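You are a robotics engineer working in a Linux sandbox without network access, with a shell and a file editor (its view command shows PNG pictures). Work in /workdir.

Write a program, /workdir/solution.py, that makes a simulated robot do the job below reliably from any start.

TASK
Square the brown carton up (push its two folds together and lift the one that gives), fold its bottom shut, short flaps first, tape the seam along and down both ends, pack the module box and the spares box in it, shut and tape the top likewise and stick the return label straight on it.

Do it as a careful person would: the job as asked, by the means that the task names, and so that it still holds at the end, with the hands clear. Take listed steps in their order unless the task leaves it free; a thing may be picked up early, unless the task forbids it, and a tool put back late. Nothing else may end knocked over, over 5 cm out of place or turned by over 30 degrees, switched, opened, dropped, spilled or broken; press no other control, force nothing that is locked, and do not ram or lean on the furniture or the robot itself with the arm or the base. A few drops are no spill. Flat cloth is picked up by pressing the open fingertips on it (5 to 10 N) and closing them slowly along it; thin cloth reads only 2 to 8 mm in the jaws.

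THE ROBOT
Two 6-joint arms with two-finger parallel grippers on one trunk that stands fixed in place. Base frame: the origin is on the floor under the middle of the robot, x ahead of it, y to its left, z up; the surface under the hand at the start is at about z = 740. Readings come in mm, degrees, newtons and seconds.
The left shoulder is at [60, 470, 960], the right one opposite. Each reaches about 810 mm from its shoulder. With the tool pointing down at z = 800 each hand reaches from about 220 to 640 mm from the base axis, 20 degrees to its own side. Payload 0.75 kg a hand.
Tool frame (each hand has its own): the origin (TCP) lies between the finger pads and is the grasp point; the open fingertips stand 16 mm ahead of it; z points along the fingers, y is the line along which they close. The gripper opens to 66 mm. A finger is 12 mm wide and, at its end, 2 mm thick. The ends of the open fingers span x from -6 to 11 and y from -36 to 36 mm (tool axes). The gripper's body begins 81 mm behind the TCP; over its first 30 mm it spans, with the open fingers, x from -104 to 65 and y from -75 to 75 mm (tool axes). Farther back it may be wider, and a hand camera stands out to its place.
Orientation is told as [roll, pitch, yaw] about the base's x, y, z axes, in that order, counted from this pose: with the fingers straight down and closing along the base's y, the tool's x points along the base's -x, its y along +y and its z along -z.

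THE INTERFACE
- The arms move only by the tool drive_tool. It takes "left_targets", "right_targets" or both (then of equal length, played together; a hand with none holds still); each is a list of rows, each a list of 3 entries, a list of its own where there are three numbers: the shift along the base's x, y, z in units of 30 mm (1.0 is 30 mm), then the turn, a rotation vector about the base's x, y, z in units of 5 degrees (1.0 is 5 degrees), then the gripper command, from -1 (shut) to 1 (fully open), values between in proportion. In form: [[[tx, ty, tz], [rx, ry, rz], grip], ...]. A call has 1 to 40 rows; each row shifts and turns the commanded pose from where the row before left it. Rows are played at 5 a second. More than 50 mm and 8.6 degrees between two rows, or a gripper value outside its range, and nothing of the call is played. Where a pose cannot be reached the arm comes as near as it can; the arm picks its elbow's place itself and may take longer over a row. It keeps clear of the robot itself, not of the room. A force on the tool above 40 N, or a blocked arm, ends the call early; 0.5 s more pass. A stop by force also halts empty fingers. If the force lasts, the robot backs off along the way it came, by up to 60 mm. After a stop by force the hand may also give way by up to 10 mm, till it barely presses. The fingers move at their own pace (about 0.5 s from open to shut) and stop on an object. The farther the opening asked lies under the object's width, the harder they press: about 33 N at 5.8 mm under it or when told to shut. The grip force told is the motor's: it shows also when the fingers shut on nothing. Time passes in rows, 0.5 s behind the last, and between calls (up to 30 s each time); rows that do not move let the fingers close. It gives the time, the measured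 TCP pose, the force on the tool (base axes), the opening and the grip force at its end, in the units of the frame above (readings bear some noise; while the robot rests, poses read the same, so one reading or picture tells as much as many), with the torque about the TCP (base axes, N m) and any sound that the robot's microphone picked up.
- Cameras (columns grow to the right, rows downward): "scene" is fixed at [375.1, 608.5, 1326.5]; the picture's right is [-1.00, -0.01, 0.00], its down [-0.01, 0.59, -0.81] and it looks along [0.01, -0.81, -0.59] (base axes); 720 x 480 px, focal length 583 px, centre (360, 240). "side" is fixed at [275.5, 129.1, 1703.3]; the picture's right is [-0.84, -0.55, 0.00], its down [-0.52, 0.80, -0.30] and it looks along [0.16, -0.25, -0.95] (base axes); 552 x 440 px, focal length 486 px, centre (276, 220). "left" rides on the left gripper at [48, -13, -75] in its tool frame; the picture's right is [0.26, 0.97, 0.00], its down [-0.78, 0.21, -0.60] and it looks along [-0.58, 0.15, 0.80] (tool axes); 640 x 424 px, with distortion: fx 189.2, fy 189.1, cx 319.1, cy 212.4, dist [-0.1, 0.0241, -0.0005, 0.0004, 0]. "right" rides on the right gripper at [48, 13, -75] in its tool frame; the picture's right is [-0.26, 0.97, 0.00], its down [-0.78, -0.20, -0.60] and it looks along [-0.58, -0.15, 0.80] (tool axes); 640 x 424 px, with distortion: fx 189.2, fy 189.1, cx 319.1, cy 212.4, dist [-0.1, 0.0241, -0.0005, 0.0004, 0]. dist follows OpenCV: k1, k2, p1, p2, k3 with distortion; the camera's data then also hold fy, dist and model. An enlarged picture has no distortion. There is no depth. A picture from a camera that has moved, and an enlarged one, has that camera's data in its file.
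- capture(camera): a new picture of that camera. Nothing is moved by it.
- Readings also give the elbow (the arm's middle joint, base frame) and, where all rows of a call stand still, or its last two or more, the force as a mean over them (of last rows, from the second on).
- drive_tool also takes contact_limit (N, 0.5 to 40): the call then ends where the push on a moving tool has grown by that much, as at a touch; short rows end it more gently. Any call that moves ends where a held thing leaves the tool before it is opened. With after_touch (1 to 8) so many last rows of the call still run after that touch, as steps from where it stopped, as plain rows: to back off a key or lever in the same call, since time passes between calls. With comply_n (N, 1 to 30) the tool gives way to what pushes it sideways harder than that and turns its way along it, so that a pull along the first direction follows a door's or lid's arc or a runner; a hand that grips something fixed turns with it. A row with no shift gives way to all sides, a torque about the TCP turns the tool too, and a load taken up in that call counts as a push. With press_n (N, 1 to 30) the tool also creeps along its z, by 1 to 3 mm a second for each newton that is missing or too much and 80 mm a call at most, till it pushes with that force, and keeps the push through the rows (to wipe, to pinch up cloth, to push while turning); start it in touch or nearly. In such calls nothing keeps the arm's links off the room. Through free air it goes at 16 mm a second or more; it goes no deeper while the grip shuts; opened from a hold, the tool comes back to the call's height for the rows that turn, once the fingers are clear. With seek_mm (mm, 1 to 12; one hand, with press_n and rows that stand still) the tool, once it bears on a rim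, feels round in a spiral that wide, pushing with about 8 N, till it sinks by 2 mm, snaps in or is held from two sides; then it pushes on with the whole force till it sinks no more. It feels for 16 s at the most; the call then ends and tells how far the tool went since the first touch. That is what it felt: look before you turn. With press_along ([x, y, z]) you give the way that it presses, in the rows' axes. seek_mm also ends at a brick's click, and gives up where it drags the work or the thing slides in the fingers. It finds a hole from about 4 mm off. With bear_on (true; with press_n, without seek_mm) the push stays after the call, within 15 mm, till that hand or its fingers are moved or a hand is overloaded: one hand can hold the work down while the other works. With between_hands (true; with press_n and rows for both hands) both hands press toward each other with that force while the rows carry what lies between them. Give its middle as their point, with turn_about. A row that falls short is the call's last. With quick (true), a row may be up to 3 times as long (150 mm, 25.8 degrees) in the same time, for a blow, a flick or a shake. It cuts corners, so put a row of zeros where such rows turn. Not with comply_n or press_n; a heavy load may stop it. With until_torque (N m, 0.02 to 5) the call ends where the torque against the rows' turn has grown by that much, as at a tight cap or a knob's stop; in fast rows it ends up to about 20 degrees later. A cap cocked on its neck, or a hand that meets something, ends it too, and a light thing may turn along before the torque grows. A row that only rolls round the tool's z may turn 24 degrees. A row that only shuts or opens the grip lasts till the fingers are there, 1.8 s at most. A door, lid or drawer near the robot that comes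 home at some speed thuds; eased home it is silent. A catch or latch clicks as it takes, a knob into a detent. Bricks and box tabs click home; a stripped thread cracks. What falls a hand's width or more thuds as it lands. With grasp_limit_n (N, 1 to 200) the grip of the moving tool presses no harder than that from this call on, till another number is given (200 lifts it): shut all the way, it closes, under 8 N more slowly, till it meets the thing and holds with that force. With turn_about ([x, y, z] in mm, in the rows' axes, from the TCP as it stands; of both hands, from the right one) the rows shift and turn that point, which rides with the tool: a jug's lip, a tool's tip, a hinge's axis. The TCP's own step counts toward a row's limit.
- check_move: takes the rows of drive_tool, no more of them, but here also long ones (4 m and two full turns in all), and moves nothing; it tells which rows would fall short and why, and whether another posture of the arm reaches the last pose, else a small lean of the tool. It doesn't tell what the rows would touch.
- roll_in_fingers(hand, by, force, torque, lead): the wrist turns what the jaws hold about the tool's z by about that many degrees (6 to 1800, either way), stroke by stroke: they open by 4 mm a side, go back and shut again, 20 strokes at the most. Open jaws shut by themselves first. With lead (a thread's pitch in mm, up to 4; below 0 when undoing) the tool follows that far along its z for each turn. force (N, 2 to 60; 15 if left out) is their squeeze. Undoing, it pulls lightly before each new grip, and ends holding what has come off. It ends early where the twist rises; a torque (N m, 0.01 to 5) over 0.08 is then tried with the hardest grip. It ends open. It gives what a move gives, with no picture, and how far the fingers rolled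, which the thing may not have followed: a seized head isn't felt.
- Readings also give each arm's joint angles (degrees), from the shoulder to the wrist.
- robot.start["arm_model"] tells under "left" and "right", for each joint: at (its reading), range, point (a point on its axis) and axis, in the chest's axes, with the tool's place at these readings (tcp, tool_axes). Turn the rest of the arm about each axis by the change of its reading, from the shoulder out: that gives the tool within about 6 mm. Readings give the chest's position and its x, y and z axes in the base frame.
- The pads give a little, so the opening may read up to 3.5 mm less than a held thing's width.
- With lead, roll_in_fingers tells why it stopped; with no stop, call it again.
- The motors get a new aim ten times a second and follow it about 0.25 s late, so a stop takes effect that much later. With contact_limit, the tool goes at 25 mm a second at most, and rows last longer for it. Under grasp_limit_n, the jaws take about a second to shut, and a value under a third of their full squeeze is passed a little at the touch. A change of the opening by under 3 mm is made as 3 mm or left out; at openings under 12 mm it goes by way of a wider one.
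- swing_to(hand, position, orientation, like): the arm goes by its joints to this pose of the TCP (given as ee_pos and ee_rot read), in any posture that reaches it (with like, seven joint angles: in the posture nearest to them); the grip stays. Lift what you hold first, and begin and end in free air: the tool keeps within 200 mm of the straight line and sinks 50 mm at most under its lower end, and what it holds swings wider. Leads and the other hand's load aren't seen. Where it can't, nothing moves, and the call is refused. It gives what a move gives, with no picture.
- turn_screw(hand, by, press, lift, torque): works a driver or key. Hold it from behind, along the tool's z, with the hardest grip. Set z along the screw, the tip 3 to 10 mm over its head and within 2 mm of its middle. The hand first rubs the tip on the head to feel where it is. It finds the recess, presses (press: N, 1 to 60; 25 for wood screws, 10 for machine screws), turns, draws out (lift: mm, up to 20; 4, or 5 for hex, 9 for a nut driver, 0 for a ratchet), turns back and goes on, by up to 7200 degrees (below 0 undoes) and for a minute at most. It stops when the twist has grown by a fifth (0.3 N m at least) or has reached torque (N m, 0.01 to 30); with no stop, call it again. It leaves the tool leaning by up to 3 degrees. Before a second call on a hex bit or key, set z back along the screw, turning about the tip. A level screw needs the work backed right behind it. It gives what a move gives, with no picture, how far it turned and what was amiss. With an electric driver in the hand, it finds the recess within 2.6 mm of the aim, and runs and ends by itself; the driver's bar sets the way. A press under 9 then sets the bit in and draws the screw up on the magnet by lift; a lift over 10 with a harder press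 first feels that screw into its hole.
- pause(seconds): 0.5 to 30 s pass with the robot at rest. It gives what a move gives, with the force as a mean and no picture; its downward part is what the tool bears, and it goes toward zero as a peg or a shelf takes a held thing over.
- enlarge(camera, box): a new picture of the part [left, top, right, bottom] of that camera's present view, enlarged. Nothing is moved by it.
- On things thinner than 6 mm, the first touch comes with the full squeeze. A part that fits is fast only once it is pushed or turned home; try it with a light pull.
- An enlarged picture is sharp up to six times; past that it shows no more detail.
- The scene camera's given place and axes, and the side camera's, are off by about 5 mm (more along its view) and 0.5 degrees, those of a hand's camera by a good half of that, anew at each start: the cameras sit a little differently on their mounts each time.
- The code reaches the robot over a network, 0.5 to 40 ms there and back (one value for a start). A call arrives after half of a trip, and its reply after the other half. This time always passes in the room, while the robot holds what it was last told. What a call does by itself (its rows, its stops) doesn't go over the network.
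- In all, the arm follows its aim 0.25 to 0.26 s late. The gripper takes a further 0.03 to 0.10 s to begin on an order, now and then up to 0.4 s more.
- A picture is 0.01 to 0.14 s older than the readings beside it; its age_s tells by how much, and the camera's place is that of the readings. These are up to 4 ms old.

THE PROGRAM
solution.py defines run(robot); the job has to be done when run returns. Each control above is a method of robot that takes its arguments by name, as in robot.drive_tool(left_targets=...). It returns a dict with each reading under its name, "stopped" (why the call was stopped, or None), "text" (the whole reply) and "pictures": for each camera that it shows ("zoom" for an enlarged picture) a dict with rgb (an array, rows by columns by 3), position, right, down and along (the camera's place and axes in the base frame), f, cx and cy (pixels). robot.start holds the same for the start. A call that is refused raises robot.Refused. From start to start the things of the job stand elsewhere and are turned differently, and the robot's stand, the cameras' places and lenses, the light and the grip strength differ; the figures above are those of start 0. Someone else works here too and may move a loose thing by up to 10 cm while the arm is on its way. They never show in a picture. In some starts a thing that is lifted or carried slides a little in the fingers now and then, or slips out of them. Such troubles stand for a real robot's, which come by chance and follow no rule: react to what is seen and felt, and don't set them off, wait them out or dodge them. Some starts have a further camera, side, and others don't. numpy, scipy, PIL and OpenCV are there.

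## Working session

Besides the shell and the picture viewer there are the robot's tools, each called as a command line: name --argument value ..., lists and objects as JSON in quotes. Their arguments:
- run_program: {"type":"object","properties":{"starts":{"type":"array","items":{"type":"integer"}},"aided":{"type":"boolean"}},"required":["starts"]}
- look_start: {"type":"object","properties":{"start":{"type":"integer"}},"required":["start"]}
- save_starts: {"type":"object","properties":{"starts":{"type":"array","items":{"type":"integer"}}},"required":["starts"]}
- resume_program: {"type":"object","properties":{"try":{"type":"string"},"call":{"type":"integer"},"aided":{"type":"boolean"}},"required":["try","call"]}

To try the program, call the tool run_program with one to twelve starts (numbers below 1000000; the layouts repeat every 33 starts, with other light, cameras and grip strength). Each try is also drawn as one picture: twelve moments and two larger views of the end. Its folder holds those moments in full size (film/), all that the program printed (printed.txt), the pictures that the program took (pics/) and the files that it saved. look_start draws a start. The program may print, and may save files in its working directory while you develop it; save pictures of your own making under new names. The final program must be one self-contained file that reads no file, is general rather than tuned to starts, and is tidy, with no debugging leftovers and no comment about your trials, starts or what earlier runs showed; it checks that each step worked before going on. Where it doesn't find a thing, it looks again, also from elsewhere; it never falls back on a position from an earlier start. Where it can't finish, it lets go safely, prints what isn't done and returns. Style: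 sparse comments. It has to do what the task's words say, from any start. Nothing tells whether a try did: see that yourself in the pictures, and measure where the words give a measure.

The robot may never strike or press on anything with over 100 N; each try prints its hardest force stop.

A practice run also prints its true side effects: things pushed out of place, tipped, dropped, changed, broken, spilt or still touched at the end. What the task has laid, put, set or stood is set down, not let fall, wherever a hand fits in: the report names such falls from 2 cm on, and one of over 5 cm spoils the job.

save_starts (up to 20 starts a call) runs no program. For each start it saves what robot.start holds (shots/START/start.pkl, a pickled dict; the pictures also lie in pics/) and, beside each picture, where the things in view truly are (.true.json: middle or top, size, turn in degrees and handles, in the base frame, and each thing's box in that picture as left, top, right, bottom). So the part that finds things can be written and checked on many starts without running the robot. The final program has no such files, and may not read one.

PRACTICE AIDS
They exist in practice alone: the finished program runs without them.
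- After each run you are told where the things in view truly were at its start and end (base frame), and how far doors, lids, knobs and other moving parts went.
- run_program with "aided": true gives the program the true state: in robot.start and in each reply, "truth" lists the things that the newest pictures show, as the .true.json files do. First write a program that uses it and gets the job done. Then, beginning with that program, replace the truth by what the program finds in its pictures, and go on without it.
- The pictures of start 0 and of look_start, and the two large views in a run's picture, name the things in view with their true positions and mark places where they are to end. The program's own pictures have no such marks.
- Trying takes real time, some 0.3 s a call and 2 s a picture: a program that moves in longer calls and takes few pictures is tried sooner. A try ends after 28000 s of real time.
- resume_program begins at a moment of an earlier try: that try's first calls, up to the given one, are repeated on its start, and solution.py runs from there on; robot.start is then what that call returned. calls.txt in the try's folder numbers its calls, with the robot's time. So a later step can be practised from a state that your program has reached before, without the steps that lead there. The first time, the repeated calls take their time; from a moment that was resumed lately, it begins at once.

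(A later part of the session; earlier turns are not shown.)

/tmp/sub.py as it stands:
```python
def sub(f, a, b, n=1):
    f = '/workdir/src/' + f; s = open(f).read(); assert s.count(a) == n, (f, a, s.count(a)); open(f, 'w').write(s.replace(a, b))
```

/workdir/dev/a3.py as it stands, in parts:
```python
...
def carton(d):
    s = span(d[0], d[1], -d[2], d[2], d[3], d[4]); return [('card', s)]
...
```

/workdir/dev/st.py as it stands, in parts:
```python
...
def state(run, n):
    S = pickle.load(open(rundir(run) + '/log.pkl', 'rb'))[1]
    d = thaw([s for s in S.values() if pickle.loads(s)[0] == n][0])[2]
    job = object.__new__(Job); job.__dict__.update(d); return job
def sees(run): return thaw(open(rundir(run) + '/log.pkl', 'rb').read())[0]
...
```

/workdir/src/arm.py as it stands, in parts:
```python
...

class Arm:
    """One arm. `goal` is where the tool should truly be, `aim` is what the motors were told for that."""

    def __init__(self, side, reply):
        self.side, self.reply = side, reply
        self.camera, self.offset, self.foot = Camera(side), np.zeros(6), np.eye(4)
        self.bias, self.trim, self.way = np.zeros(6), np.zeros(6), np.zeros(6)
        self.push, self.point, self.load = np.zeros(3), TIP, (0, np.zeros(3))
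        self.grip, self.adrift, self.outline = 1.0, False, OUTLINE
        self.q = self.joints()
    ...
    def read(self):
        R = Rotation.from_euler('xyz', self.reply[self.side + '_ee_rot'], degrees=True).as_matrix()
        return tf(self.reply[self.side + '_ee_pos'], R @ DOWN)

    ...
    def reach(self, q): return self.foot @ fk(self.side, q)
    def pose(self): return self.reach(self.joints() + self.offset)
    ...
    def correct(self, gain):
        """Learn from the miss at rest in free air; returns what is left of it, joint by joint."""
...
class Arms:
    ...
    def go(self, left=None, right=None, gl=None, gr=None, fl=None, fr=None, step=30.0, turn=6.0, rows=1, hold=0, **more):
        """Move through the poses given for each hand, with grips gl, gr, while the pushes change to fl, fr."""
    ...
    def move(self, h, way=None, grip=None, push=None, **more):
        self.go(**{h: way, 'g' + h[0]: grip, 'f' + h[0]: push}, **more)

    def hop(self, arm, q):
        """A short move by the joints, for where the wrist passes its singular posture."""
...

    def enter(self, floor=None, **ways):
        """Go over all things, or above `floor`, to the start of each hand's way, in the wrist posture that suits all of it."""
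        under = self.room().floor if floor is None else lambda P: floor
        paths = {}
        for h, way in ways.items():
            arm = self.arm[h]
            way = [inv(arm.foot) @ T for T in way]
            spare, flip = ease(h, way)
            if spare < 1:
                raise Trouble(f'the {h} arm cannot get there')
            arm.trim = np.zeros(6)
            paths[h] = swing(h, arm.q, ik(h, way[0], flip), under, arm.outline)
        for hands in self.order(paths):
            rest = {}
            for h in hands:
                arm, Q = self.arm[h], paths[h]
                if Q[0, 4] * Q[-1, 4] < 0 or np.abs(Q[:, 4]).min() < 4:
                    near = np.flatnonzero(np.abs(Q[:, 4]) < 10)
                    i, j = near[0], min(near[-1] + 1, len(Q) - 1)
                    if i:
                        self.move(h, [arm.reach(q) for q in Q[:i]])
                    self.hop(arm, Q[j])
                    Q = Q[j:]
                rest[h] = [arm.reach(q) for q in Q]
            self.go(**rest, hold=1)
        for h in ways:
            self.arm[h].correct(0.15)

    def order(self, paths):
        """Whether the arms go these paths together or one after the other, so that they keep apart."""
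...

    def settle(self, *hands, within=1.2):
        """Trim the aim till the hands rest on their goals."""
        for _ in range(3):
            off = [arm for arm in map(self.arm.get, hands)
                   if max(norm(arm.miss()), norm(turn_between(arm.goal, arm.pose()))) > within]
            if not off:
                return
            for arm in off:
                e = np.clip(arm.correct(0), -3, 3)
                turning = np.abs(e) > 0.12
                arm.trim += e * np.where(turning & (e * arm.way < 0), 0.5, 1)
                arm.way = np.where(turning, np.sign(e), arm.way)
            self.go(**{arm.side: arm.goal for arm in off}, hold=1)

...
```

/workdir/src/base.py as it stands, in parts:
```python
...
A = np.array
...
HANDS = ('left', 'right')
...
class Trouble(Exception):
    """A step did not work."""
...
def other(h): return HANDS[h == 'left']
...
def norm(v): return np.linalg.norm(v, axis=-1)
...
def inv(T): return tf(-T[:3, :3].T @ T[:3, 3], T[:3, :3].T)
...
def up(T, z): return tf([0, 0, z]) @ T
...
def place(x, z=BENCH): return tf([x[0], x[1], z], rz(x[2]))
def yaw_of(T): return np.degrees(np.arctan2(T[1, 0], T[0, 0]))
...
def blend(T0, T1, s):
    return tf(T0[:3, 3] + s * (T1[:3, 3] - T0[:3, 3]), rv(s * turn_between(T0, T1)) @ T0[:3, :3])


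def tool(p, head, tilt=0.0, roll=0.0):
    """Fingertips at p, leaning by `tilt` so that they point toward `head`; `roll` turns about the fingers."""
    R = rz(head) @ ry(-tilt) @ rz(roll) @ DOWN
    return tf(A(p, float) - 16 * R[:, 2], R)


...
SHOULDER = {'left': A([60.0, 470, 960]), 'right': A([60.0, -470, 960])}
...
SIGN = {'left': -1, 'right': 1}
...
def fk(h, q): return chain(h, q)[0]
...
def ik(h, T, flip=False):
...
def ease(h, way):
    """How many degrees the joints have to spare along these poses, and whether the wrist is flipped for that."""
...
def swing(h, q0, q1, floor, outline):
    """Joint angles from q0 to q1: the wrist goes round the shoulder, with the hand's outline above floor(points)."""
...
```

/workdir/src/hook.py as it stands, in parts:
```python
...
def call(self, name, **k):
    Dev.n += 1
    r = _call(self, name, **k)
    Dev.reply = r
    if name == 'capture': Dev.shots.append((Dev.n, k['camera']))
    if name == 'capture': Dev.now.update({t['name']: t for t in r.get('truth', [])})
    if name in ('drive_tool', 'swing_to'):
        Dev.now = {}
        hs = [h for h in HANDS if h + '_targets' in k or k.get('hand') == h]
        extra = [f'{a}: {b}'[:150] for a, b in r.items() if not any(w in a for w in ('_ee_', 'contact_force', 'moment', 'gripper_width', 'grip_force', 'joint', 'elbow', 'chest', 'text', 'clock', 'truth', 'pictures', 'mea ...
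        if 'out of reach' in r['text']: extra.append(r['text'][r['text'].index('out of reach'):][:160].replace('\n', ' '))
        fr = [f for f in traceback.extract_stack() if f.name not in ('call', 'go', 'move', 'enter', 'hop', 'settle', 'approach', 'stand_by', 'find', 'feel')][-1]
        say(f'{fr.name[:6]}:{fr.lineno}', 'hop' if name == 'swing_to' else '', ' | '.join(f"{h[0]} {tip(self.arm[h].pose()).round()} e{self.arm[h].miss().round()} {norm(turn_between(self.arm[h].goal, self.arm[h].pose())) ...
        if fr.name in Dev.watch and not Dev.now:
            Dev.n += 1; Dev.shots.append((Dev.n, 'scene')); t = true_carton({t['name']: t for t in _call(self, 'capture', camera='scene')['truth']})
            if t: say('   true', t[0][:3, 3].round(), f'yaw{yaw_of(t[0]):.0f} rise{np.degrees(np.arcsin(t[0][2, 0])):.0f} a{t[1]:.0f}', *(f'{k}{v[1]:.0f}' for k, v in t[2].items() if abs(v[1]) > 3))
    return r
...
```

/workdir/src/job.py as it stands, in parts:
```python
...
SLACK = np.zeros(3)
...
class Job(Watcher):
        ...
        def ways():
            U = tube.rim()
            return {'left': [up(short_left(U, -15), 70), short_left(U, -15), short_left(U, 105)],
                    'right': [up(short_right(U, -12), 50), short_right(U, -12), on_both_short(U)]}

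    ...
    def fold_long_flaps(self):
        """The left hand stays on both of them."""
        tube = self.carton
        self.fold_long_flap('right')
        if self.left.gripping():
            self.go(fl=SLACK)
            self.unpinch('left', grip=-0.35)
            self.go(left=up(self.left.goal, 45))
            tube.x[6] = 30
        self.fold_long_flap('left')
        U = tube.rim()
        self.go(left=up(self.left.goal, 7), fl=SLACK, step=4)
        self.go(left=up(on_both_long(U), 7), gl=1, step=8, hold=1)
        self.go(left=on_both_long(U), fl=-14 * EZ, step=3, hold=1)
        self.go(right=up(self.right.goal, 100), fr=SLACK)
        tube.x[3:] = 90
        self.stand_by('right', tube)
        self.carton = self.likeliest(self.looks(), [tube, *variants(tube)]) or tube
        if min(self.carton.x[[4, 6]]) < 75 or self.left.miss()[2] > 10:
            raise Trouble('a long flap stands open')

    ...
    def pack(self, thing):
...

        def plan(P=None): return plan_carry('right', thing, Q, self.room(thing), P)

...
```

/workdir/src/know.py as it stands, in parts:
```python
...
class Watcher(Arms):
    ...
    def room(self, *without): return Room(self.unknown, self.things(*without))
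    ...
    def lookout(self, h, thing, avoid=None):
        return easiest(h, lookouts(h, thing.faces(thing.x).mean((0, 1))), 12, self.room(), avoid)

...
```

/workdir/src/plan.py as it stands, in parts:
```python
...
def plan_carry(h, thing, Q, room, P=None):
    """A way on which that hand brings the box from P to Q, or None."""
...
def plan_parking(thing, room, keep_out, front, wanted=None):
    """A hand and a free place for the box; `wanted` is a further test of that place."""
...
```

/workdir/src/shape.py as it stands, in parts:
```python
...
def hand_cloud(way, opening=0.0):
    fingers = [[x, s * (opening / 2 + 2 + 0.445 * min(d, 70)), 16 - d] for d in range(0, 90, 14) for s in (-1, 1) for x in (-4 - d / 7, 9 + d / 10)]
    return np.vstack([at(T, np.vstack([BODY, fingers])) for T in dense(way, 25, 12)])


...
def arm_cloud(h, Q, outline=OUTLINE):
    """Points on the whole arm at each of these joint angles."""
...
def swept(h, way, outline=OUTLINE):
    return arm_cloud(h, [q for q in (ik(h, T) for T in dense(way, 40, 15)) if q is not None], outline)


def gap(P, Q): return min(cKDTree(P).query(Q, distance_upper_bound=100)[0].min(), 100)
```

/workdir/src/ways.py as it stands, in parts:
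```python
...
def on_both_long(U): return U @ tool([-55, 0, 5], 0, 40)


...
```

```bash
cd /workdir; W=135 ./L 107 181 320 | sed 's/ rise0//' | awk '{if ($2=="true") {t=$0; sub(/^[^ ]+ +/,"",t); if (t!=last) print; last=t} else print}'
```

```text
[181] pinch:1727 l [410 -74 955] e[0 0 2] F[-5 11 0] w2.5
[182] take_l:1595 l [390 -95 944] e[-1 -1 3] 1d F[-2 10 6] w2.5
[183]  true [419 -183 859] yaw-44 a88 rb109 bb39 lb98
[184] take_l:1597 r [422 -185 995] e[1 0 -3] F[2 1 -5] o
[185]  true [419 -181 859] yaw-44 a87 rb88 bb39 lb82
[186] take_l:1598 l [383 -100 935] e[-2 -1 2] 1d F[-2 12 7] w2.5
[187]  true [419 -181 859] yaw-44 a87 rb89 bb55 lb85
[188] fold_l:1608 r [422 -185 999] e[0 0 1] F[-2 -2 -6]
[190] fold_l:1609 r [362 -285 1022] e[0 0 0] 1d F[10 3 2]
[191]  true [419 -181 859] yaw-44 a87 rb89 bb56 lb85
[194] SEE carton inverted [417 -178 -44 87 -1 90 56 90] m0.87 s153 err [-2 3 0 0 -1 1 1 5] z859 up-1.000
[195] fold_l:1611 r [353 -261 962] e[0 -1 0] 1d F[2 0 5]
[197] fold_l:1612 r [367 -246 963] e[0 -1 -2] F[-8 -3 -3]
[198]  true [419 -181 860] yaw-44 a87 rb89 bb56 lb85
[199] fold_l:1615 l [384 -101 933] e[-1 -1 1] 1d F[3 -2 7] w2.5 | r [382 -236 962] e[3 -3 -2] 1d F[-11 -8 1]
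[200]  true [422 -180 860] yaw-43 a88 fb10 rb89 bb57 lb86
[201] fold_l:1615 l [386 -100 933] e[1 -1 0] 1d F[1 12 6] w2.5 | r [399 -221 953] e[6 -3 -1] 1d F[-11 -9 3]
[202]  true [426 -178 859] yaw-42 a88 fb30 rb88 bb57 bt3 lb87
[203] fold_l:1615 l [384 -101 932] e[-1 -2 0] 1d F[3 -5 8] w2.5 | r [406 -212 940] e[6 -1 -2] 1d F[-7 -7 5]
[204]  true [425 -180 859] yaw-42 a89 fb49 rb88 bb58 lb88
[205] fold_l:1615 l [382 -103 933] e[-3 -4 0] 1d F[0 13 6] w2.5 | r [410 -207 922] e[6 -1 -4] 1d F[4 0 10]
[206]  true [423 -182 859] yaw-43 a89 fb74 ft4 rb88 bb58 lb89
[207] fold_l:1615 l [380 -104 934] e[-5 -5 1] 1d F[-2 11 6] w2.5 | r [407 -209 908] e[3 -3 -3] 1d F[7 2 23]
[208]  true [420 -184 859] yaw-43 a89 fb90 ft6 rb90 bb56 lb90
[209] fold_l:1626 l [381 -103 934] e[-5 -4 2] 1d F[-3 13 1] w2.5
[210]  true [420 -184 859] yaw-43 a89 fb90 ft6 rb90 bb55 lb90
[211] unpinc:1732 l [385 -100 936] e[0 -1 3] F[-3 16 2] w21.8
[212]  true [420 -185 859] yaw-43 a89 fb90 ft6 rb90 bb43 lb90
[213] unpinc:1733 l [324 -96 950] e[-6 -4 -4] 1d F[2 -18 -3] w21.4
[214]  true [420 -185 859] yaw-43 a89 fb90 ft6 rb90 bb32 lb90
[215] fold_l:1628 l [327 -94 995] e[-2 -2 -4] 1d F[0 -4 -6] w21.4
[217] fold_l:1608 l [328 -94 997] e[-2 -1 -2] 1d F[3 -16 -2]
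[219] fold_l:1609 l [407 -45 1007] e[2 1 -3] F[12 -13 2]
[223] SEE carton inverted [419 -179 -45 90 90 90 35 90] m0.77 s91 err [0 6 -2 1 0 0 3 0] z859 up-1.000
[224] fold_l:1611 l [417 -93 965] e[-1 1 2] F[-8 12 -1]
[226] fold_l:1612 l [410 -104 957] e[1 0 3] F[-5 10 0]
[228] fold_l:1615 l [398 -112 941] e[-3 0 -1] F[3 -1 8] | r [407 -209 908] e[3 -3 -3] 1d F[3 -2 25]
[229]  true [420 -184 859] yaw-43 a89 fb90 ft6 rb90 bb50 lb90
[230] fold_l:1615 l [389 -116 916] e[-8 0 -11] 2d F[5 -3 10] | r [407 -209 908] e[3 -3 -3] 1d F[2 0 24]
[231]  true [420 -184 859] yaw-43 a89 fb90 ft6 rb90 bb88 lb90
[232] fold_l:1615 l [389 -116 913] e[-8 0 1] 1d F[4 -6 28] | r [407 -210 908] e[3 -4 -3] 1d F[4 0 23]
[233]  true [420 -185 859] yaw-43 a89 fb90 ft6 rb90 bb90 lb90
[234] fold_l:1632 l [393 -118 922] e[-4 -2 4] F[0 0 -2]
[235]  true [420 -185 859] yaw-43 a89 fb90 ft6 rb90 bb78 lb90
[236] fold_l:1633 l [397 -132 926] e[17 8 6] 1d F[-5 18 0] o
[237]  true [419 -185 859] yaw-43 a89 fb90 ft7 rb90 bb54 lb90
[238] fold_l:1634 l [393 -132 914] e[13 8 1] 2d F[8 -10 19] o
[239]  true [419 -185 859] yaw-43 a89 fb90 ft7 rb90 bb86 lb90
[240] fold_l:1635 r [405 -208 1008] e[1 -2 -3] 1d F[2 1 -6]
[241]  true [417 -186 859] yaw-43 a90 fb90 ft8 rb90 bb87 bt-4 lb90
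[242] fold_l:1637 r [322 -258 1046] e[-1 0 1] F[7 4 4]
[243]  true [418 -186 859] yaw-43 a90 fb90 ft8 rb90 bb87 bt-3 lb90
[246] SEE carton inverted [415 -184 -42 90 90 90 92 90] m0.73 s102 err [-2 2 1 0 0 0 4 0] z859 up-1.000 of [102, 54, 70, 89, 102, 84, 8
[246] MARK let_go
[247] let_go:1843 l [367 -112 949] e[0 -1 -3] F[7 -19 0] o
[248] let_go:1843 r [301 -274 1090] e[-2 -1 0] F[1 2 -5]
[249] review:1323 l [355 -74 1048] e[0 0 2] F[3 -6 -1] o | r [317 -263 1044] e[-1 0 -2] F[-1 1 4]
[252] SEE carton inverted [393 -168 -55 90 53 85 51 85] m0.89 s194 err [-2 3 0 0 1 -2 2 -2] z859 up-1.000 of [143, 57, 82, 193, 142, 14
[253] take_l:1591 l [326 -65 972] e[0 0 0] 1d F[-1 -1 4] o
[254]  true [395 -172 859] yaw-55 a90 fb52 rb87 bb49 lb87
[255] take_l:1592 l [326 -65 971] e[0 -1 -1] F[0 0 4] w35.9
[257] take_l:1593 l [377 -82 937] e[0 0 1] F[-3 12 2] w35.9
[259] pinch:1727 l [377 -83 937] e[0 0 1] F[-3 9 2] w2.5
[260] take_l:1595 l [377 -84 936] e[-1 -1 -1] 1d F[-3 5 7] w2.5
[261]  true [396 -172 859] yaw-55 a90 fb52 rb87 bb52 lb87
[262] take_l:1598 l [375 -85 932] e[0 -1 -1] 1d F[-1 10 7] w2.5
[263]  true [396 -172 859] yaw-55 a90 fb52 rb88 bb58 lb87
[264] fold_l:1608 r [317 -263 1041] e[-1 -1 -5] 1d F[-2 1 2]
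[266] fold_l:1609 r [366 -229 1010] e[0 0 -1] 1d F[-8 -3 -4]
[270] SEE carton inverted [393 -170 -55 90 52 90 57 90] m0.86 s115 err [-3 2 0 1 0 2 -1 3] z859 up-1.000
[271] fold_l:1611 r [362 -204 953] e[-1 -1 0] F[2 -1 4]
[273] fold_l:1612 r [369 -200 941] e[-1 -1 -1] F[-8 -5 -1]
[275] fold_l:1615 l [375 -86 931] e[0 -1 -1] 1d F[0 7 7] w2.5 | r [376 -195 924] e[1 0 -2] 1d F[2 1 7]
[276]  true [396 -172 859] yaw-55 a90 fb72 rb88 bb58 lb88
[277] fold_l:1615 l [373 -86 931] e[-2 -2 -1] 1d F[-1 7 6] w2.5 | r [375 -196 909] e[0 -1 -2] 1d F[6 1 26]
[278]  true [395 -173 859] yaw-56 a90 fb90 rb90 bb59 lb90
[279] fold_l:1626 l [374 -86 932] e[-1 -2 -1] 1d F[-2 11 1] w2.5
[280]  true [395 -173 859] yaw-55 a90 fb90 rb90 bb58 lb90
[281] unpinc:1732 l [374 -86 932] e[-1 -2 -1] 1d F[-1 4 2] w21.4
[282]  true [395 -173 859] yaw-55 a90 fb90 rb90 bb50 lb90
[283] unpinc:1733 l [319 -70 951] e[-2 -3 -3] 1d F[2 -14 -4] w21.4
[285] fold_l:1628 l [319 -69 995] e[-3 -2 -4] 1d F[1 -1 -6] w21.4
[287] fold_l:1608 l [320 -69 998] e[-2 -2 -2] 1d F[1 -7 -4]
[289] fold_l:1609 l [408 -38 1009] e[0 0 -1] F[4 -5 -2]
[293] SEE carton inverted [393 -169 -56 90 93 90 24 90] m0.70 s75 err [-2 4 0 1 3 0 -26 0] z859 up-1.000
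[294] fold_l:1611 l [417 -79 966] e[-1 0 1] F[-9 12 -2]
[296] fold_l:1612 l [404 -88 959] e[-1 0 -2] F[8 -10 1]
[298] fold_l:1615 l [379 -101 951] e[-18 -7 -3] 2d F[5 -7 3] | r [375 -196 909] e[0 -1 -2] 1d F[-3 -2 24]
[300] fold_l:1615 l [370 -104 932] e[-19 -5 -11] 3d F[4 -1 6] | r [376 -196 909] e[0 -1 -2] 1d F[-6 -3 22]
[301]  true [395 -173 859] yaw-56 a90 fb90 rb90 bb71 lb90
[302] fold_l:1615 l [365 -105 914] e[-18 -2 -13] 3d F[4 -2 13] | r [376 -196 909] e[0 -1 -3] 1d F[-1 -1 23]
[303]  true [395 -173 859] yaw-56 a90 fb90 rb90 bb90 lb90
[304] fold_l:1615 l [365 -106 913] e[-18 -2 2] 2d F[-2 5 31] | r [375 -197 908] e[0 -2 -3] 1d F[-3 -1 21]
[305]  true [395 -174 859] yaw-56 a90 fb90 rb90 bb90 lb90
[306] fold_l:1632 l [374 -107 922] e[-9 -4 4] 1d F[-1 1 -1]
[307]  true [395 -174 859] yaw-55 a90 fb90 rb90 bb81 lb90
[308] fold_l:1633 l [372 -120 926] e[10 4 6] 1d F[-5 14 1] o
[309]  true [394 -174 859] yaw-56 a90 fb90 rb90 bb65 lb90
[310] fold_l:1634 l [368 -120 913] e[6 4 0] 1d F[7 -12 19] o
[311]  true [394 -174 859] yaw-56 a90 fb90 rb90 bb90 lb90
[312] fold_l:1635 r [376 -195 1011] e[1 0 -1] 1d F[1 0 -5]
[313]  true [392 -175 859] yaw-55 a90 fb90 ft5 rb90 bb90 lb90
[314] fold_l:1637 r [301 -253 1047] e[0 0 1] F[7 4 4]
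[315]  true [392 -175 859] yaw-56 a90 fb90 ft4 rb90 bb90 lb90
[318] SEE carton inverted [390 -172 -55 90 90 90 92 90] m0.84 s125 err [-2 3 1 0 0 0 1 0] z859 up-1.000 of [125, 55, 72, 121, 125, 87, 
```

```bash
cd /workdir/src; PYTHONPATH=/tmp python3 - <<'P'
from sub import sub
sub('job.py', "            tube.x[6] = 30\n", "            tube.x[6] = 40\n")
sub('job.py', '''        self.go(left=up(self.left.goal, 7), fl=SLACK, step=4)
        self.go(left=up(on_both_long(U), 7), gl=1, step=8, hold=1)
''', '''        one = self.left.goal
        self.go(left=up(one, 7), fl=SLACK, step=4)
        for share in (0.33, 0.67, 1):
            self.go(left=up(blend(one, on_both_long(U), share), 7), gl=2 * share - 1, step=8)
''')
P
cd ..; W=260 ./L 105 425 470 | cut -c1-230; cat src/plan.py
```

```text
[425] pack:1778 r [301 135 930] e[-2 1 0] F[-5 -13 1] o
[428] SEE spares box [363 280 -30] m0.86 s72 err [-4 3 1] z756 t0
[429] carry:1415 l [254 347 953] e[-2 0 -1] F[2 -2 1] o
[430] grasp:1373 l [351 288 829] e[1 0 -2] 1d F[-7 3 1] o | r [167 129 930] e[-2 1 -5] F[0 14 -4] o
[433] SEE spares box [362 280 -30] m0.93 s93 err [-5 3 1] z756 t0
[434] grasp:1373 l [350 287 830] e[1 -1 -1] 1d F[-3 2 -1] o
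[435] grasp:1374 l [349 288 782] e[0 0 -2] 1d F[2 -1 5] o
[438] SEE spares box [362 280 -30] m0.94 s113 err [-5 3 1] z756 t0
[439] grasp:1377 l [349 288 755] e[0 0 -1] 1d F[1 -1 5] o
[440] grasp:1380 l [348 289 754] e[-1 1 -2] F[1 0 5] w49.4
[441] grasp:1386 l [349 287 830] e[0 -1 -1] F[1 0 -10] w49.4
[442] carry:1419 l [338 -17 833] e[-2 -1 2] F[-9 17 -3] w49.4
[444] HELD spares box [-2 0.4 -1.8] [0.2 0.2 1 ] err [-2 1 -1] yaw 0 tilt 1
[445] carry:1425 l [341 -16 833] e[0 -2 2] 1d F[4 -9 -4] w49.4
[446] carry:1426 l [342 -13 829] e[1 2 -2] 1d F[8 -16 -3] w49.4
[447] carry:1426 l [339 -14 830] e[-2 0 -1] 1d F[0 0 -6] w49.4
[448] set_do:1392 l [340 -16 773] e[-1 -2 1] 1d F[1 -1 1] w49.4
[449] set_do:1394 l [340 -14 754] e[-2 0 0] F[1 -2 3] w49.4
[450] set_do:1397 l [340 -14 752] e[-1 0 -2] F[3 -5 2] o
[451] set_do:1400 l [340 -14 810] e[-1 0 -4] F[0 -1 -6] o
[452] carry:1429 l [340 -14 827] e[-1 0 -4] 1d F[1 -1 -6] o
[453] park:1434 r [223 36 917] e[-46 173 -37] 17d F[1 16 -3] o right hand out of reach, approached as far as the arm can: row 9 (row 9: the arm would meet the other arm; short by 11.0 mm and 2.0 degrees) out of reach, approached a
[453] TROUBLE an arm fell short of its goal <lambda>:1855 pack:1781 park:1434 find:1314 enter:858 go:796 check:817
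[456] MARK let_go
[457] let_go:1844 l [340 -14 874] e[-1 0 -6] F[2 -2 -6] o
[458] let_go:1844 r [197 18 960] e[-1 -1 4] F[1 12 -3] o
[459] review:1323 r [338 -257 1008] e[1 -1 7] 1d F[8 4 3] o
[460] review:1323 l [373 -70 994] e[0 1 -8] 1d F[5 -8 1] o
[463] SEE carton upright [437 -181 -47 90 -28 1 -26 1] m0.89 s178 err [-2 1 0 -2 0 1 0 1] z790 up1.000 of [177, 131, 57, 35, 39, 51, 48]
[464] pack:1778 l [275 79 952] e[1 -1 -2] F[4 -10 0] o
[465] pack:1778 r [267 -136 952] e[-1 0 -2] 1d F[-5 -7 0] o
[468] SEE spares box [333 -29 -112] m0.95 s82 err [-3 3 1] z756 t0
[469] carry:1415 l [275 79 952] e[0 -1 -2] F[4 -8 -1] o
[470] grasp:1373 r [249 -162 929] e[-1 1 0] F[4 9 -2] o

# ---------------------------------------------------------------- planning

def footprint(*clouds, below=55):
    """A map of what these clouds of points sweep, low over the bench."""
    out = np.zeros(GRID.shape[:2], np.float32)
    for P in clouds:
        P = P[P[:, 2] < BENCH + below, :2]
        if len(P):
            cv2.fillConvexPoly(out, cv2.convexHull(np.rint((P - GRID[0, 0]) / CELL).astype(np.int32)[:, ::-1].copy()), below)
    return out


def places(xs, ys, yaws): return np.stack(np.meshgrid(xs, ys, yaws), -1).reshape(-1, 3).astype(float)


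def spread_out(X, P):
    """The points P of a thing's own frame, at each of the places X."""
    c, s = cd(X[:, 2:]), sd(X[:, 2:])
    return np.dstack([X[:, :1] + c * P[:, 0] - s * P[:, 1], X[:, 1:2] + s * P[:, 0] + c * P[:, 1], 0 * c + P[:, 2] + BENCH])


def low(P, below):
    """The lowest of these points in each square centimetre."""
    P = P[np.argsort(P[:, 2])]
    P = P[P[:, 2] < below]
    return P[np.unique((P[:, :2] / 10).round(), axis=0, return_index=True)[1]]


def tube_cloud(tube, path):
    P = at(inv(tube.middle()), cloud(tube.faces(tube.x), 30))
    return np.vstack([at(M, P) for M in path])


def plan_squaring(flat, boxes, room, front, station, slack=0):
    """Where to square the carton up, and the clouds of points that this sweeps."""
    C0, slab, core = flat.pose(), cloud(flat.local, 15), cloud(block([69.5, 0, 6], [315, 218, 1]), 15)
    tubes = [Tube('lying', [0, 0, 0], a) for a in (22, 45, 90, 115, OVERBEND)]
    walls = np.vstack([cloud(t.faces(t.x), 20) - BENCH * EZ for t in tubes])
    parts = [low(hand_cloud(way), 130) for way in squaring(np.eye(4)).values()] + [low(np.vstack([slab, walls]), 130)]
    X = np.vstack([flat.x, places(np.arange(300, 481, 10), np.arange(-220, 61, 10), np.arange(-110, -49, 5))])
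    edge = np.minimum(spread_out(X, A([[-110, 0, 0], [255, 0, 0]]))[..., 0].min(1) - 30, X[:, 0] + 70 * cd(X[:, 2]) - 95)
    X = X[(edge > front - slack) & (spread_out(X, low(walls[walls[:, 2] > 25], 95))[..., 0].min(1) > TRUNK[0] - slack / 2)]
    clear = A([room(P).min() for x in np.array_split(X, 40) for P in spread_out(x, np.vstack(parts))])
    X, clear = X[clear >= 10 - slack], clear[clear >= 10 - slack]
    cost = norm(X[:, :2] - flat.x[:2]) + 2 * np.abs(X[:, 2] - flat.x[2])
    cost += (80 + 30 * slack) * (cost > 0) - 14 * clear.clip(0, 25)
    for thing in boxes:
        P = np.vstack(parts)
        cost += 150 * (Room(0 * GRID[..., 0], [thing])(spread_out(X, P[P[:, 2] < 55])).min(1) < 15)
    touching = room(at(C0, core)) == 0
    for x in X[np.argsort(cost)]:
        C, tube = place(x), Tube('lying', x, 80)
        stages = [blend(C0, C, s) for s in np.linspace(0, 1, 9)]
        if (room(A([at(T, core) for T in stages])) == 0)[:, ~touching].any() or spare(squaring(C)) < 8 - slack:
            continue
        way, path = standing(tube, station)
        carried = tube_cloud(tube, path)
        if min(ease('right', way)[0] - 8, room(carried).min() - 10, room(hand_cloud(way, 66)).min() - 10) < -slack:
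            continue
        ways = {} if (x == flat.x).all() else dragging(C0, C, room)
        if all(ease(h, way)[0] > 3 and room(hand_cloud(way)).min() >= 5 for h, way in ways.items()):
            return x, [*map(hand_cloud, ways.values()), np.vstack([at(T, slab) for T in stages]), carried] + [at(C, P) for P in parts]


def plan_flip(tube, room, front):
    """Where to land the carton when it is turned over, and which way round to turn it."""
    best = -999, None
    shape = at(inv(up(tube.pose(), 97)), cloud(tube.faces(tube.x), 30))
    X = places(np.arange(max(340, front + 120), 461, 20), np.arange(-170, -69, 20), tube.x[2] - 67 + A([-24, -12, 0, 12, 24]))
    for x in X[np.argsort(norm(X - tube.x[:3] - [-10, 40, -67]))]:
        for sense in (1, -1):
            ways, path = flipping(tube.x, x, sense)
            clear = min(room(np.vstack([at(M, shape) for M in path[-8:]])).min(),
                        *(room(hand_cloud(way[-5:], 66)).min() for way in ways.values()))
            if clear - 10 > best[0]:
                best = max(best, (min(spare(ways), clear - 10), (x, sense)), key=lambda pair: pair[0])
        if best[0] > 7:
            break
    if best[0] < 1:
        raise Trouble('there is no room to turn the carton over')
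    return best[1]


def flip_clouds(tube, x, sense):
    ways, path = flipping(tube.x, x, sense)
    shape = at(inv(up(tube.pose(), 97)), cloud(tube.faces(tube.x), 30))
    landed = Tube('upright', x)
    return [np.vstack([at(M, shape) for M in path] + [cloud(landed.faces(landed.x), 30)])] + [hand_cloud(way, 66) for way in ways.values()]


def plan_carry(h, thing, Q, room, P=None):
    """A way on which that hand brings the box from P to Q, or None."""
    P, shape = thing.pose() if P is None else P, cloud(thing.local, 20)
    for high in (75, 115, 205, 290):
        if room(A([at(tf([*T[:2, 3], BENCH + high], T[:3, :3]), shape) for T in dense([P, Q], 20)])).min() > 15:
            break
    ends = sorted((Q @ tf(R=rz(about)) for about in (0, 180)), key=lambda T: norm(turn_between(P, T)))
    for tilt in (0, 10, 20, 30):
        for end in ends:
            for turn in (0, 180):
                way = carrying(thing, P, end, high, turn, tilt)
                if ease(h, way)[0] > 4 and room(hand_cloud(way[:3], 66)).min() >= 5:
                    return way


def plan_parking(thing, room, keep_out, front, wanted=None):
    """A hand and a free place for the box; `wanted` is a further test of that place."""
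    shape = np.vstack([cloud(thing.local, 15), cloud(block([0, 0, 20], [30, 90, 10]), 15)])
    X = places(np.arange(front + 30, 600, 15), np.arange(-120, 451, 15), np.arange(0, 180, 22.5))
    P = spread_out(X, low(shape, 50))
    clear = np.minimum(room(P).min(1), Room(keep_out, [])(P).min(1))
    on_bench = spread_out(X, thing.local.reshape(-1, 3))[..., 0].min(1) > front - 10
    far = norm(X[:, :2] - SHOULDER['right'][:2])
    cost = (far.clip(540) if wanted else 0.3 * norm(X[:, :2] - thing.x[:2]) + 100 * (far > 575)) - 4 * clear
    order = np.argsort(cost)
    for x in X[order[((clear >= 15) & on_bench & (norm(X[:, :2] - SHOULDER['left'][:2]) < 660))[order]]][:150]:
        for h in HANDS:
            found = plan_carry(h, thing, place(x), room)
            if found and room(hand_cloud(found[4:], 66)).min() >= 10 and (not wanted or wanted(place(x))):
                return h, place(x)
    raise Trouble(f'there is no place for the {thing.name}')
```

```bash
cd /workdir; sed -n 176,192p src/base.py; grep -n "class View" -A14 src/view.py; cat > /tmp/g.py <<'P'
exec(open('/workdir/dev/st.py').read())
job = state('105', 456); e = [e for e in sees('105') if e['n'] == 438][0]
v = e['views'][1]; print({k: type(x).__name__ for k, x in v.__dict__.items()})
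print(job.left.q, job.right.q)
P
python3 /tmp/g.py
```

```text
    S, more = np.linspace(0, 1, n + 1), np.zeros((n + 1, 2))
    for _ in range(3):
        more += [lack(angles(s, m)) for s, m in zip(S, more)]
    more = (more - 25 * np.abs(np.arange(n + 1) - np.arange(n + 1)[:, None])[..., None]).max(1)
    return A(rise(0, more[0]) + [angles(s, m) for s, m in zip(S, more)] + rise(1, more[-1])[::-1])


def lead(h, q, push, point, load):
    """How far the soft joints must be aimed ahead to bear the arm, a load and a push at a point of the tool."""
    T, P, ax = chain(h, q)

    def torque(p, force, n=6):
        return (ax * np.cross(p - P, force)).sum(1) * (np.arange(6) < n) / 1000

    return (torque(P[2], 5.5 * EZ, 2) + torque(P[3], 7 * EZ, 3) + torque(at(T, point), push)
            + torque(at(T, load[1]), load[0] * EZ)) / STIFF

45:class View:
46-    """A picture, and where it was taken from."""
47-
48-    def __init__(self, picture, camera, q=None, read=np.eye(4)):
49-        self.camera, self.q, self.rgb, self.sorted = camera, q, picture['rgb'], None
50-        self.f, self.c = A([picture['f'], picture.get('fy', picture['f'])]), A([picture['cx'], picture['cy']])
51-        self.dist = A(picture.get('dist', np.zeros(5)), float)
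52-        R = Rotation.from_matrix(np.column_stack([picture[k] for k in ('right', 'down', 'along')])).as_matrix()
53-        self.mount = inv(read) @ tf(picture['position'], R)
54-
55-    def hand(self, error=None):
56-        error = self.camera.error if error is None else error
57-        return np.eye(4) if self.q is None else foot(self.camera.name, error) @ fk(self.camera.name, self.q + error[:6])
58-
59-    def pose(self, error=None):
{'camera': 'Camera', 'q': 'ndarray', 'rgb': 'NoneType', 'sorted': 'NoneType', 'f': 'ndarray', 'c': 'ndarray', 'dist': 'ndarray', 'mount': 'ndarray', 'n': 'int'}
[ 59.9  49.3  52.8   0.2  77.9 -51.7] [ 82.2  21.7  93.7 -39.1  45.7  60.3]
```

```bash
cd /workdir/src; PYTHONPATH=/tmp python3 - <<'P'
from sub import sub
s = open('arm.py').read()
i, j = s.index("    def enter(self, floor=None, **ways):"), s.index("    def settle(self")
s = s[:i] + '''    def route(self, h, way, floor):
        """Joint angles over all things, or above `floor`, to the start of the way, in the wrist posture that suits all of it."""
        arm = self.arm[h]
        way = [inv(arm.foot) @ T for T in way]
        spare, flip = ease(h, way)
        if spare < 1:
            raise Trouble(f'the {h} arm cannot get there')
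        return swing(h, arm.q, ik(h, way[0], flip), self.room().floor if floor is None else lambda P: floor, arm.outline)

    def apart(self, **paths):
        """The gap between what the arms sweep on these routes; an arm without one stands still."""
        return gap(*(arm_cloud(h, [*paths[h][::2], paths[h][-1]] if h in paths else [arm.q], arm.outline) for h, arm in self.arm.items()))

    def enter(self, floor=None, **ways):
        """Go to the start of each hand's way: together, one after the other, or with one hand making way first."""
        paths = {h: self.route(h, way, floor) for h, way in ways.items()}
        if len(paths) > 1 and self.apart(**paths) < 40:
            ends = {h: Q[-1:] for h, Q in paths.items()}
            gaps = {h: min(self.apart(**{h: paths[h]}), self.apart(**{**paths, h: ends[h]})) for h in HANDS}
            h = max(HANDS, key=gaps.get)
            if gaps[h] < min(35, self.apart() - 5, self.apart(**ends) - 5):
                home = {h: self.route(h, [HOME[h]], None) for h in HANDS}
                h = max(HANDS, key=lambda h: self.apart(**{h: home[h]}))
                self.travel({h: home[h]})
                h, floor = other(h), None
            for h in (h, other(h)):
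                self.travel({h: self.route(h, ways[h], floor)})
        else:
            self.travel(paths)

    def travel(self, paths):
        rest = {}
        for h, Q in paths.items():
            arm = self.arm[h]
            arm.trim = np.zeros(6)
            if Q[0, 4] * Q[-1, 4] < 0 or np.abs(Q[:, 4]).min() < 4:
                near = np.flatnonzero(np.abs(Q[:, 4]) < 10)
                i, j = near[0], min(near[-1] + 1, len(Q) - 1)
                if i:
                    self.move(h, [arm.reach(q) for q in Q[:i]])
                self.hop(arm, Q[j])
                Q = Q[j:]
            rest[h] = [arm.reach(q) for q in Q]
        self.go(**rest, hold=1)
        for h in paths:
            self.arm[h].correct(0.15)

''' + s[j:]
s = s.replace('''class Arm:
    """One arm.''', '''HOME = {h: tool([400, -330 * SIGN[h], 990], 0) for h in HANDS}


class Arm:
    """One arm.''')
open('arm.py', 'w').write(s)
sub('hook.py', "'enter', 'hop',", "'enter', 'travel', 'hop',")
sub('plan.py', "def plan_carry(h, thing, Q, room, P=None):", "def plan_carry(h, thing, Q, room, P=None, margin=0):")
sub('plan.py', "if ease(h, way)[0] > 4 and room(hand_cloud(way[:3], 66)).min() >= 5:", "if ease(h, way)[0] > 3 + margin and room(hand_cloud(way[:3], 66)).min() >= 5 + margin:")
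P
grep -n "^SIGN\|^HANDS\|^SHOULDER" base.py; cd ..; cat > /tmp/g.py <<'P'
exec(open('/workdir/dev/st.py').read())
job = state('105', 456); e = [e for e in sees('105') if e['n'] == 438][0]
job.right.q = e['views'][1].q + job.right.offset; job.right.goal = job.right.reach(job.right.q)
job.left.q = ik('left', up(fk('left', job.left.q), 0))
thing = job.boxes[1]; print(thing.x)
def travel(paths):
    print('travel', {h: (fk(h, Q[0])[:3, 3].round(), fk(h, Q[-1])[:3, 3].round()) for h, Q in paths.items()}, job.apart(**paths))
    for h, Q in paths.items(): job.arm[h].q = Q[-1]
job.travel = travel
h = HANDS[int(thing.x[1] > 0)]
first = job.lookout(h, thing); ways = {h: first, other(h): job.lookout(other(h), thing, swept(h, first))}
paths = {h: job.route(h, w, None) for h, w in ways.items()}; ends = {h: Q[-1:] for h, Q in paths.items()}
print({h: (job.apart(**{h: paths[h]}), job.apart(**{**paths, h: ends[h]})) for h in HANDS}, job.apart(), job.apart(**ends))
job.enter(**ways)
for h in HANDS: print(ease(h, [HOME[h]]))
Q = up(job.carton.pose(), 37); P = thing.pose()
for m in (0, 2, 4, 6, 8): print(m, plan_carry('right', thing, Q, job.room(thing), None, m) is not None)
P
python3 /tmp/g.py
```

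```text
11:HANDS = ('left', 'right')
75:SHOULDER = {'left': A([60.0, 470, 960]), 'right': A([60.0, -470, 960])}
79:SIGN = {'left': -1, 'right': 1}
[ 335.   -30.  -112.5]
{'left': (np.float64(17.65089612752555), np.float64(5.1344331121979385)), 'right': (np.float64(4.735304105244702), np.float64(7.539629028909998))} 57.01381794705491 100
travel {'left': (array([340., -15., 847.]), array([ 399.,  329., 1007.]))} 57.01381794705491
travel {'right': (array([162., 120., 939.]), array([ 269., -144.,  967.]))} 100
travel {'left': (array([ 399.,  329., 1007.]), array([270.,  86., 968.]))} 100
(45.0, False)
(45.0, False)
0 True
2 False
4 False
6 False
8 False
```

```bash
cd /workdir/src; PYTHONPATH=/tmp python3 - <<'P'
from sub import sub
sub('plan.py', '''    for x in X[order[((clear >= 15) & on_bench & (norm(X[:, :2] - SHOULDER['left'][:2]) < 660))[order]]][:150]:
        for h in HANDS:
            found = plan_carry(h, thing, place(x), room)
            if found and room(hand_cloud(found[4:], 66)).min() >= 10 and (not wanted or wanted(place(x))):
                return h, place(x)
''', '''    X = X[order[((clear >= 15) & on_bench & (norm(X[:, :2] - SHOULDER['left'][:2]) < 660))[order]]]
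    for margin in (5, 2, 0):
        for Q in map(place, X[:150]):
            for h in HANDS if not wanted or wanted(Q, margin) else ():
                found = plan_carry(h, thing, Q, room, margin=margin)
                if found and room(hand_cloud(found[4:], 66)).min() >= 10:
                    return h, Q
''')
sub('job.py', "def plan(P=None): return plan_carry('right', thing, Q, self.room(thing), P)", "def plan(P=None, margin=0): return plan_carry('right', thing, Q, self.room(thing), P, margin)")
P
cd ..; cat > /tmp/g.py <<'P'
exec(open('/workdir/dev/st.py').read())
job = state('105', 456); thing = job.boxes[1]; thing.x = A([363, 280, -30.])
Q = up(job.carton.pose(), 37)
def plan(P=None, margin=0): return plan_carry('right', thing, Q, job.room(thing), P, margin)
t = time.time(); h, P = plan_parking(thing, job.room(thing), 0 * job.unknown, job.front, plan); print(h, P[:3, 3], yaw_of(P), time.time() - t)
for m in (0, 2, 5, 8): print(m, plan(P, m) is not None)
P
python3 /tmp/g.py; cat src/see.py
```

```text
left [350. -15. 740.] 22.500000000000004 0.13675141334533691
0 True
2 True
5 True
8 False

# ---------------------------------------------------------------- finding things

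CELL = 5.0
GRID = np.dstack(np.meshgrid(np.arange(100, 801, CELL), np.arange(-800, 701, CELL), indexing='ij'))


def level(z): return np.dstack([GRID, np.full(GRID.shape[:2], z)])


def cells(image, P):
    """The values of a map of the bench at these points."""
    i = np.clip(np.rint((P[..., :2] - GRID[0, 0]) / CELL), 0, A(GRID.shape[:2]) - 1).astype(int)
    return image[i[..., 0], i[..., 1]]


def spot(views, thing, near=None, within=150):
    """Match a thing's stencil with what the views show from above; returns its place and the share that matched."""
    shown = sum(v.shows(level(BENCH + thing.level)) for v in views)
    known = np.max([TINTED, colours('white')] + [c for c, _ in thing.stencil], axis=0)
    plan = shown / np.maximum(shown @ known, 0.7 + 0.1 * len(views))[..., None]
    maps = [(plan @ c).astype(np.float32) for c, _ in thing.stencil]
    likely = cv2.blur(maps[0], (21, 21))[::2, ::2] * (1 if near is None else norm(GRID[::2, ::2] - near[:2]) < within)
    P = GRID[::2, ::2][likely >= max(0.3 * likely.max(), 0.01)]
    best = A([0.0, 0, 0]), 0.0
    for yaw in np.arange(-180, thing.period - 180, 7.5) if len(P) else ():
        shares = [cells(m, P[:, None] + points @ rz(yaw)[:2, :2].T).mean(1) for m, (_, points) in zip(maps, thing.stencil)]
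        share = np.prod(shares, axis=0)**(1 / len(maps))
        if share.max() > best[1]:
            best = A([*P[share.argmax()], yaw]), share.max()
    return best


def first_hit(faces, eye, rays):
    """The nearest face that each ray meets (-1 for none), and how far along the ray."""
    n = np.cross(faces[:, 2] - faces[:, 0], faces[:, 3] - faces[:, 1])
    slope = rays @ n.T
    t = ((faces[:, 0] - eye) * n).sum(1) / np.where(np.abs(slope) < 1e-9, 1e-9, slope)
    hit = t > 0
    for i in range(4):
        m = np.cross(n, faces[:, (i + 1) % 4] - faces[:, i])
        hit &= ((eye - faces[:, i]) * m).sum(1) + t * (rays @ m.T) >= 0
    t = np.where(hit, t, np.inf)
    return np.where(hit.any(1), t.argmin(1), -1), t.min(1)


def on_edges(faces, edge, s):
    a, b = faces.reshape(-1, 3)[edge], np.roll(faces, -1, 1).reshape(-1, 3)[edge]
    return a + s[:, None] * (b - a)


def outline(view, T, faces, kinds):
    """Points where a face borders on another surface: edge, place along it, pixel and outward normal."""
    eye, side = T[:3, 3], (np.roll(faces, -1, 1) - faces).reshape(-1, 3)
    count = np.minimum(norm(side) * view.f[0] / np.maximum(norm(faces.reshape(-1, 3) + side / 2 - eye), 60) / 6 + 0.7, 30).astype(int)
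    edge = np.repeat(np.arange(len(side)), count)
    s = (np.arange(len(edge)) - np.repeat(np.cumsum(count) - count, count) + 0.5) / np.repeat(count, count)
    X = on_edges(faces, edge, s)
    uv = view.project(X, T)
    keep = ((X - eye) @ T[:3, 2] > 0.45 * norm(X - eye)) & (uv > 5).all(1) & (uv < A(view.rgb.shape[1::-1]) - 6).all(1)
    edge, s, X, uv = edge[keep], s[keep], X[keep], uv[keep]
    out = np.cross(side[edge], X - eye)
    out *= (0.02 / np.maximum(norm(out), 1e-9) * np.sign(((X - faces.mean(1)[edge // 4]) * out).sum(1)))[:, None]
    inner, outer = (first_hit(faces, eye, X - eye + k * out)[0] for k in (-1, 1))
    keep = (inner == edge // 4) & ((outer < 0) | (kinds[outer] != kinds[inner])) & INSIDE[kinds[inner]].any(1)
    along = view.project(X + 0.01 * side[edge], T) - uv
    normal = along[:, ::-1] * [1, -1] / np.maximum(norm(along), 1e-9)[:, None]
    normal *= np.sign(((view.project(X + out, T) - uv) * normal).sum(1))[:, None]
    return edge[keep], s[keep], uv[keep], normal[keep]


def find_edges(view, uv, normal, kinds, reach, w=3):
    """How far along each normal the edge lies in the picture, how clear it is, and whether the place is in plain view."""
    t = np.arange(-reach - w, reach + w + 1.0)
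    P, side = uv[:, None] + t[:, None] * normal[:, None], normal[:, None, ::-1] * [1, -1]
    line = sum(sample(view.image(), P + k * side) for k in (-1, 0, 1)) / 3
    own, other = (np.einsum('ijk,ik->ij', line[..., :-3], m[kinds]) for m in (INSIDE, OUTSIDE))
    n = len(t) - 2 * w
    score = sum(own[:, k:k + n] for k in range(w)) * sum(other[:, w + 1 + k:w + 1 + k + n] for k in range(w)) / w**2
    t, step = t[w:-w], norm(line[:, w + 1:w + 1 + n, -3:] - line[:, w - 1:w - 1 + n, -3:])**2
    best = (score * np.exp(-0.2 * (t / reach)**2)).argmax(1)
    step *= np.abs(np.arange(n) - best[:, None]) <= 2
    return (step * t).sum(1) / np.maximum(step.sum(1), 1e-6), score[np.arange(len(uv)), best], (own + other).mean(1) > 0.7


def jacobian(f, x):
    r = f(x)
    return r, np.column_stack([(f(x + 0.01 * e) - r) / 0.01 for e in np.eye(len(x))])


def fit(views, things, cameras=(), reaches=(16, 10, 6, 4, 3), others=()):
    """Move the things, and correct the cameras, till the outlines lie on the edges in the pictures."""
    x = np.concatenate([t.x for t in things] + [c.error for c in cameras])
    prior = np.concatenate([t.x for t in things] + [0 * c.error for c in cameras])
    sigma = np.concatenate([t.sigma for t in [*things, *cameras]])
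    cuts, free = np.cumsum([len(t.sigma) for t in [*things, *cameras]])[:-1], sigma > 0
    kinds = np.concatenate([t.kinds for t in [*things, *others]])
    owner = np.concatenate([[i] * len(t.kinds) for i, t in enumerate([*things, *others])])

    def scene(values):
        x[free] = values
        parts = np.split(x, cuts)
        errors = dict(zip(cameras, parts[len(things):]))
        return (np.concatenate([t.faces(p) for t, p in zip(things, parts)] + [t.faces(t.x) for t in others]),
                [v.pose(errors.get(v.camera)) for v in views])

    def misses(values):
        faces, poses = scene(values)
        return np.concatenate([((v.project(on_edges(faces, edge, s), T) - uv) * normal).sum(1)
                               for v, T, (edge, s, uv, normal, _) in zip(views, poses, found)])

    now = x[free]
    for reach in reaches:
        faces, poses = scene(now)
        found, absent = [], []
        for v, T in zip(views, poses):
            edge, s, uv, normal = outline(v, T, faces, kinds)
            off, score, plain = find_edges(v, uv, normal, kinds[edge // 4], reach) if len(uv) else (s, s, s > 0)
            absent += list(owner[edge // 4][plain & (score <= 0.25)])
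            keep = (score > 0.25) & (owner[edge // 4] < len(things))
            found.append([a[keep] for a in (edge, s, uv + off[:, None] * normal, normal, score)])
        score = np.concatenate([f[4] for f in found])
        r, J = jacobian(misses, now)
        step = 0 * now
        for c in np.geomspace(reach, max(0.8, reach / 6), 8):
            weight = score / (1 + ((r + J @ step) / c)**2)**2 / max(1.5, reach / 3)**2
            H = (J.T * weight) @ J + np.diag(sigma[free]**-2.0)
            step = -np.linalg.solve(H, (J.T * weight) @ r + (now - prior[free]) / sigma[free]**2)
        now = now + step
    x[free] = now
    doubt = np.zeros(len(x))
    doubt[free] = np.sqrt(np.diag(np.linalg.inv(H)))
    good = owner[np.concatenate([f[0] for f in found]) // 4][np.abs(r + J @ step) < 2]
    fit.r = r + J @ step; fit.found = found; fit.H = H
    for i, (thing, part, spread) in enumerate(zip(things, np.split(x, cuts), np.split(doubt, cuts))):
        thing.x, thing.doubt, thing.support = part, spread, int((good == i).sum())
        thing.match = thing.support / (thing.support + absent.count(i) + 5)
    for camera, part in zip(cameras, np.split(x, cuts)[len(things):]):
        camera.error = part


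def align(views, things):
    """A first correction of the cameras, from where each picture by itself shows the things."""
    cameras = list(dict.fromkeys(v.camera for v in views))
    seen = []
    for v in views:
        for i, thing in enumerate(things):
            x, share = spot([v], thing)
            if share > 0.72:
                X = at(place(x), [*thing.stencil[0][1].mean(0), thing.level])
                seen.append((v, i, v.project(X), X))
    start = A([np.median([X for _, k, _, X in seen if k == i] or [np.zeros(3)], axis=0) for i in range(len(things))])
    sigma = np.concatenate([np.tile([60, 60, 1], len(things))] + [c.sigma + 1e-6 for c in cameras])

    def misses(u):
        x = u * sigma
        errors, places = dict(zip(cameras, x[start.size:].reshape(len(cameras), -1))), start + x[:start.size].reshape(-1, 3)
        return np.concatenate([(v.project(places[i], v.pose(errors[v.camera])) - uv) * 150 / v.f for v, i, uv, _ in seen])

    if len(seen) < 8:
        return
    u = np.zeros(len(sigma))
    for c in (30, 20, 10, 6, 4, 4):
        r, J = jacobian(misses, u)
        weight = np.repeat(1 / (1 + (norm(r.reshape(-1, 2)) / c)**2)**2, 2) / 4
        u -= np.linalg.solve((J.T * weight) @ J + np.eye(len(u)), (J.T * weight) @ r + u)
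    align.seen, align.r = seen, norm(r.reshape(-1, 2))
    for camera, error in zip(cameras, (u * sigma)[start.size:].reshape(len(cameras), -1)):
        camera.error = error


def heights(views, things):
    """The bench's front edge, and how high whatever else may stand: space is free where bench shows through it."""
    Z = A([1, 15, 30, 45, 65, 90, 120, 160, 210, 280.0])
    free = np.zeros((len(Z), *GRID.shape[:2]), bool)
    for v in views:
        clear, T = (v.image()[..., :-3] @ colours('bench') > 0.7).astype(np.uint8), v.pose()
        for face in np.concatenate([t.faces(t.x) for t in things]):
            if ((face - T[:3, 3]) @ T[:3, 2] > 0.4 * norm(face - T[:3, 3])).all():
                rim = v.project(rims(face[None], 20), T).round().astype(np.int32)
                cv2.polylines(cv2.fillPoly(clear, [rim], 1), [rim], True, 1, 9)
        clear = cv2.erode(clear, np.ones((5, 5))).astype(np.float32)[..., None]
        for i, z in enumerate(Z):
            free[i] |= sample(clear, np.clip(v.project(level(BENCH + z), T), -9, 9999))[..., 0] > 0.9
    free[-1] = True
    x, y = GRID[:, 0, 0], GRID[0, :, 1]
    bench = cv2.morphologyEx(free[0].astype(np.uint8), cv2.MORPH_OPEN, np.ones((7, 7)))
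    front = np.median(x[bench[:, np.abs(y + 100) < 300].argmax(0)])
    right = y[bench[np.abs(x - front - 150) < 100].argmax(1)].max()
    return front, (Z[free.argmax(0)] - 1) * (GRID > [front + 20, right + 30]).all(-1)


class Room:
    """How far points keep from what stands on the bench, up to 30 mm."""

    def __init__(self, unknown, things):
        relief = np.where(unknown > 0, unknown + BENCH, 0).astype(np.float32)
        for face in (face for t in things for face in t.faces(t.x)):
            cover = np.zeros_like(relief)
            cv2.fillConvexPoly(cover, ((face[:, :2] - GRID[0, 0]) / CELL * 16).astype(np.int32)[:, ::-1].copy(), face[:, 2].max(), shift=4)
            relief = np.maximum(relief, cover)
        self.reliefs = np.dstack([cv2.dilate(relief, cv2.getStructuringElement(cv2.MORPH_ELLIPSE, (n, n))) for n in range(1, 13, 2)])
        self.wide = cv2.dilate(relief, cv2.getStructuringElement(cv2.MORPH_ELLIPSE, (17, 17))).clip(
            np.where(GRID[..., 0] < TRUNK[0] + 10, TRUNK[1] - 10, BENCH + 35))

    def floor(self, P): return cells(self.wide, P) + 20

    def __call__(self, P):
        return np.maximum(P[..., 2:] - cells(self.reliefs, P), CELL * np.arange(6)).min(-1).clip(0, 30)
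```

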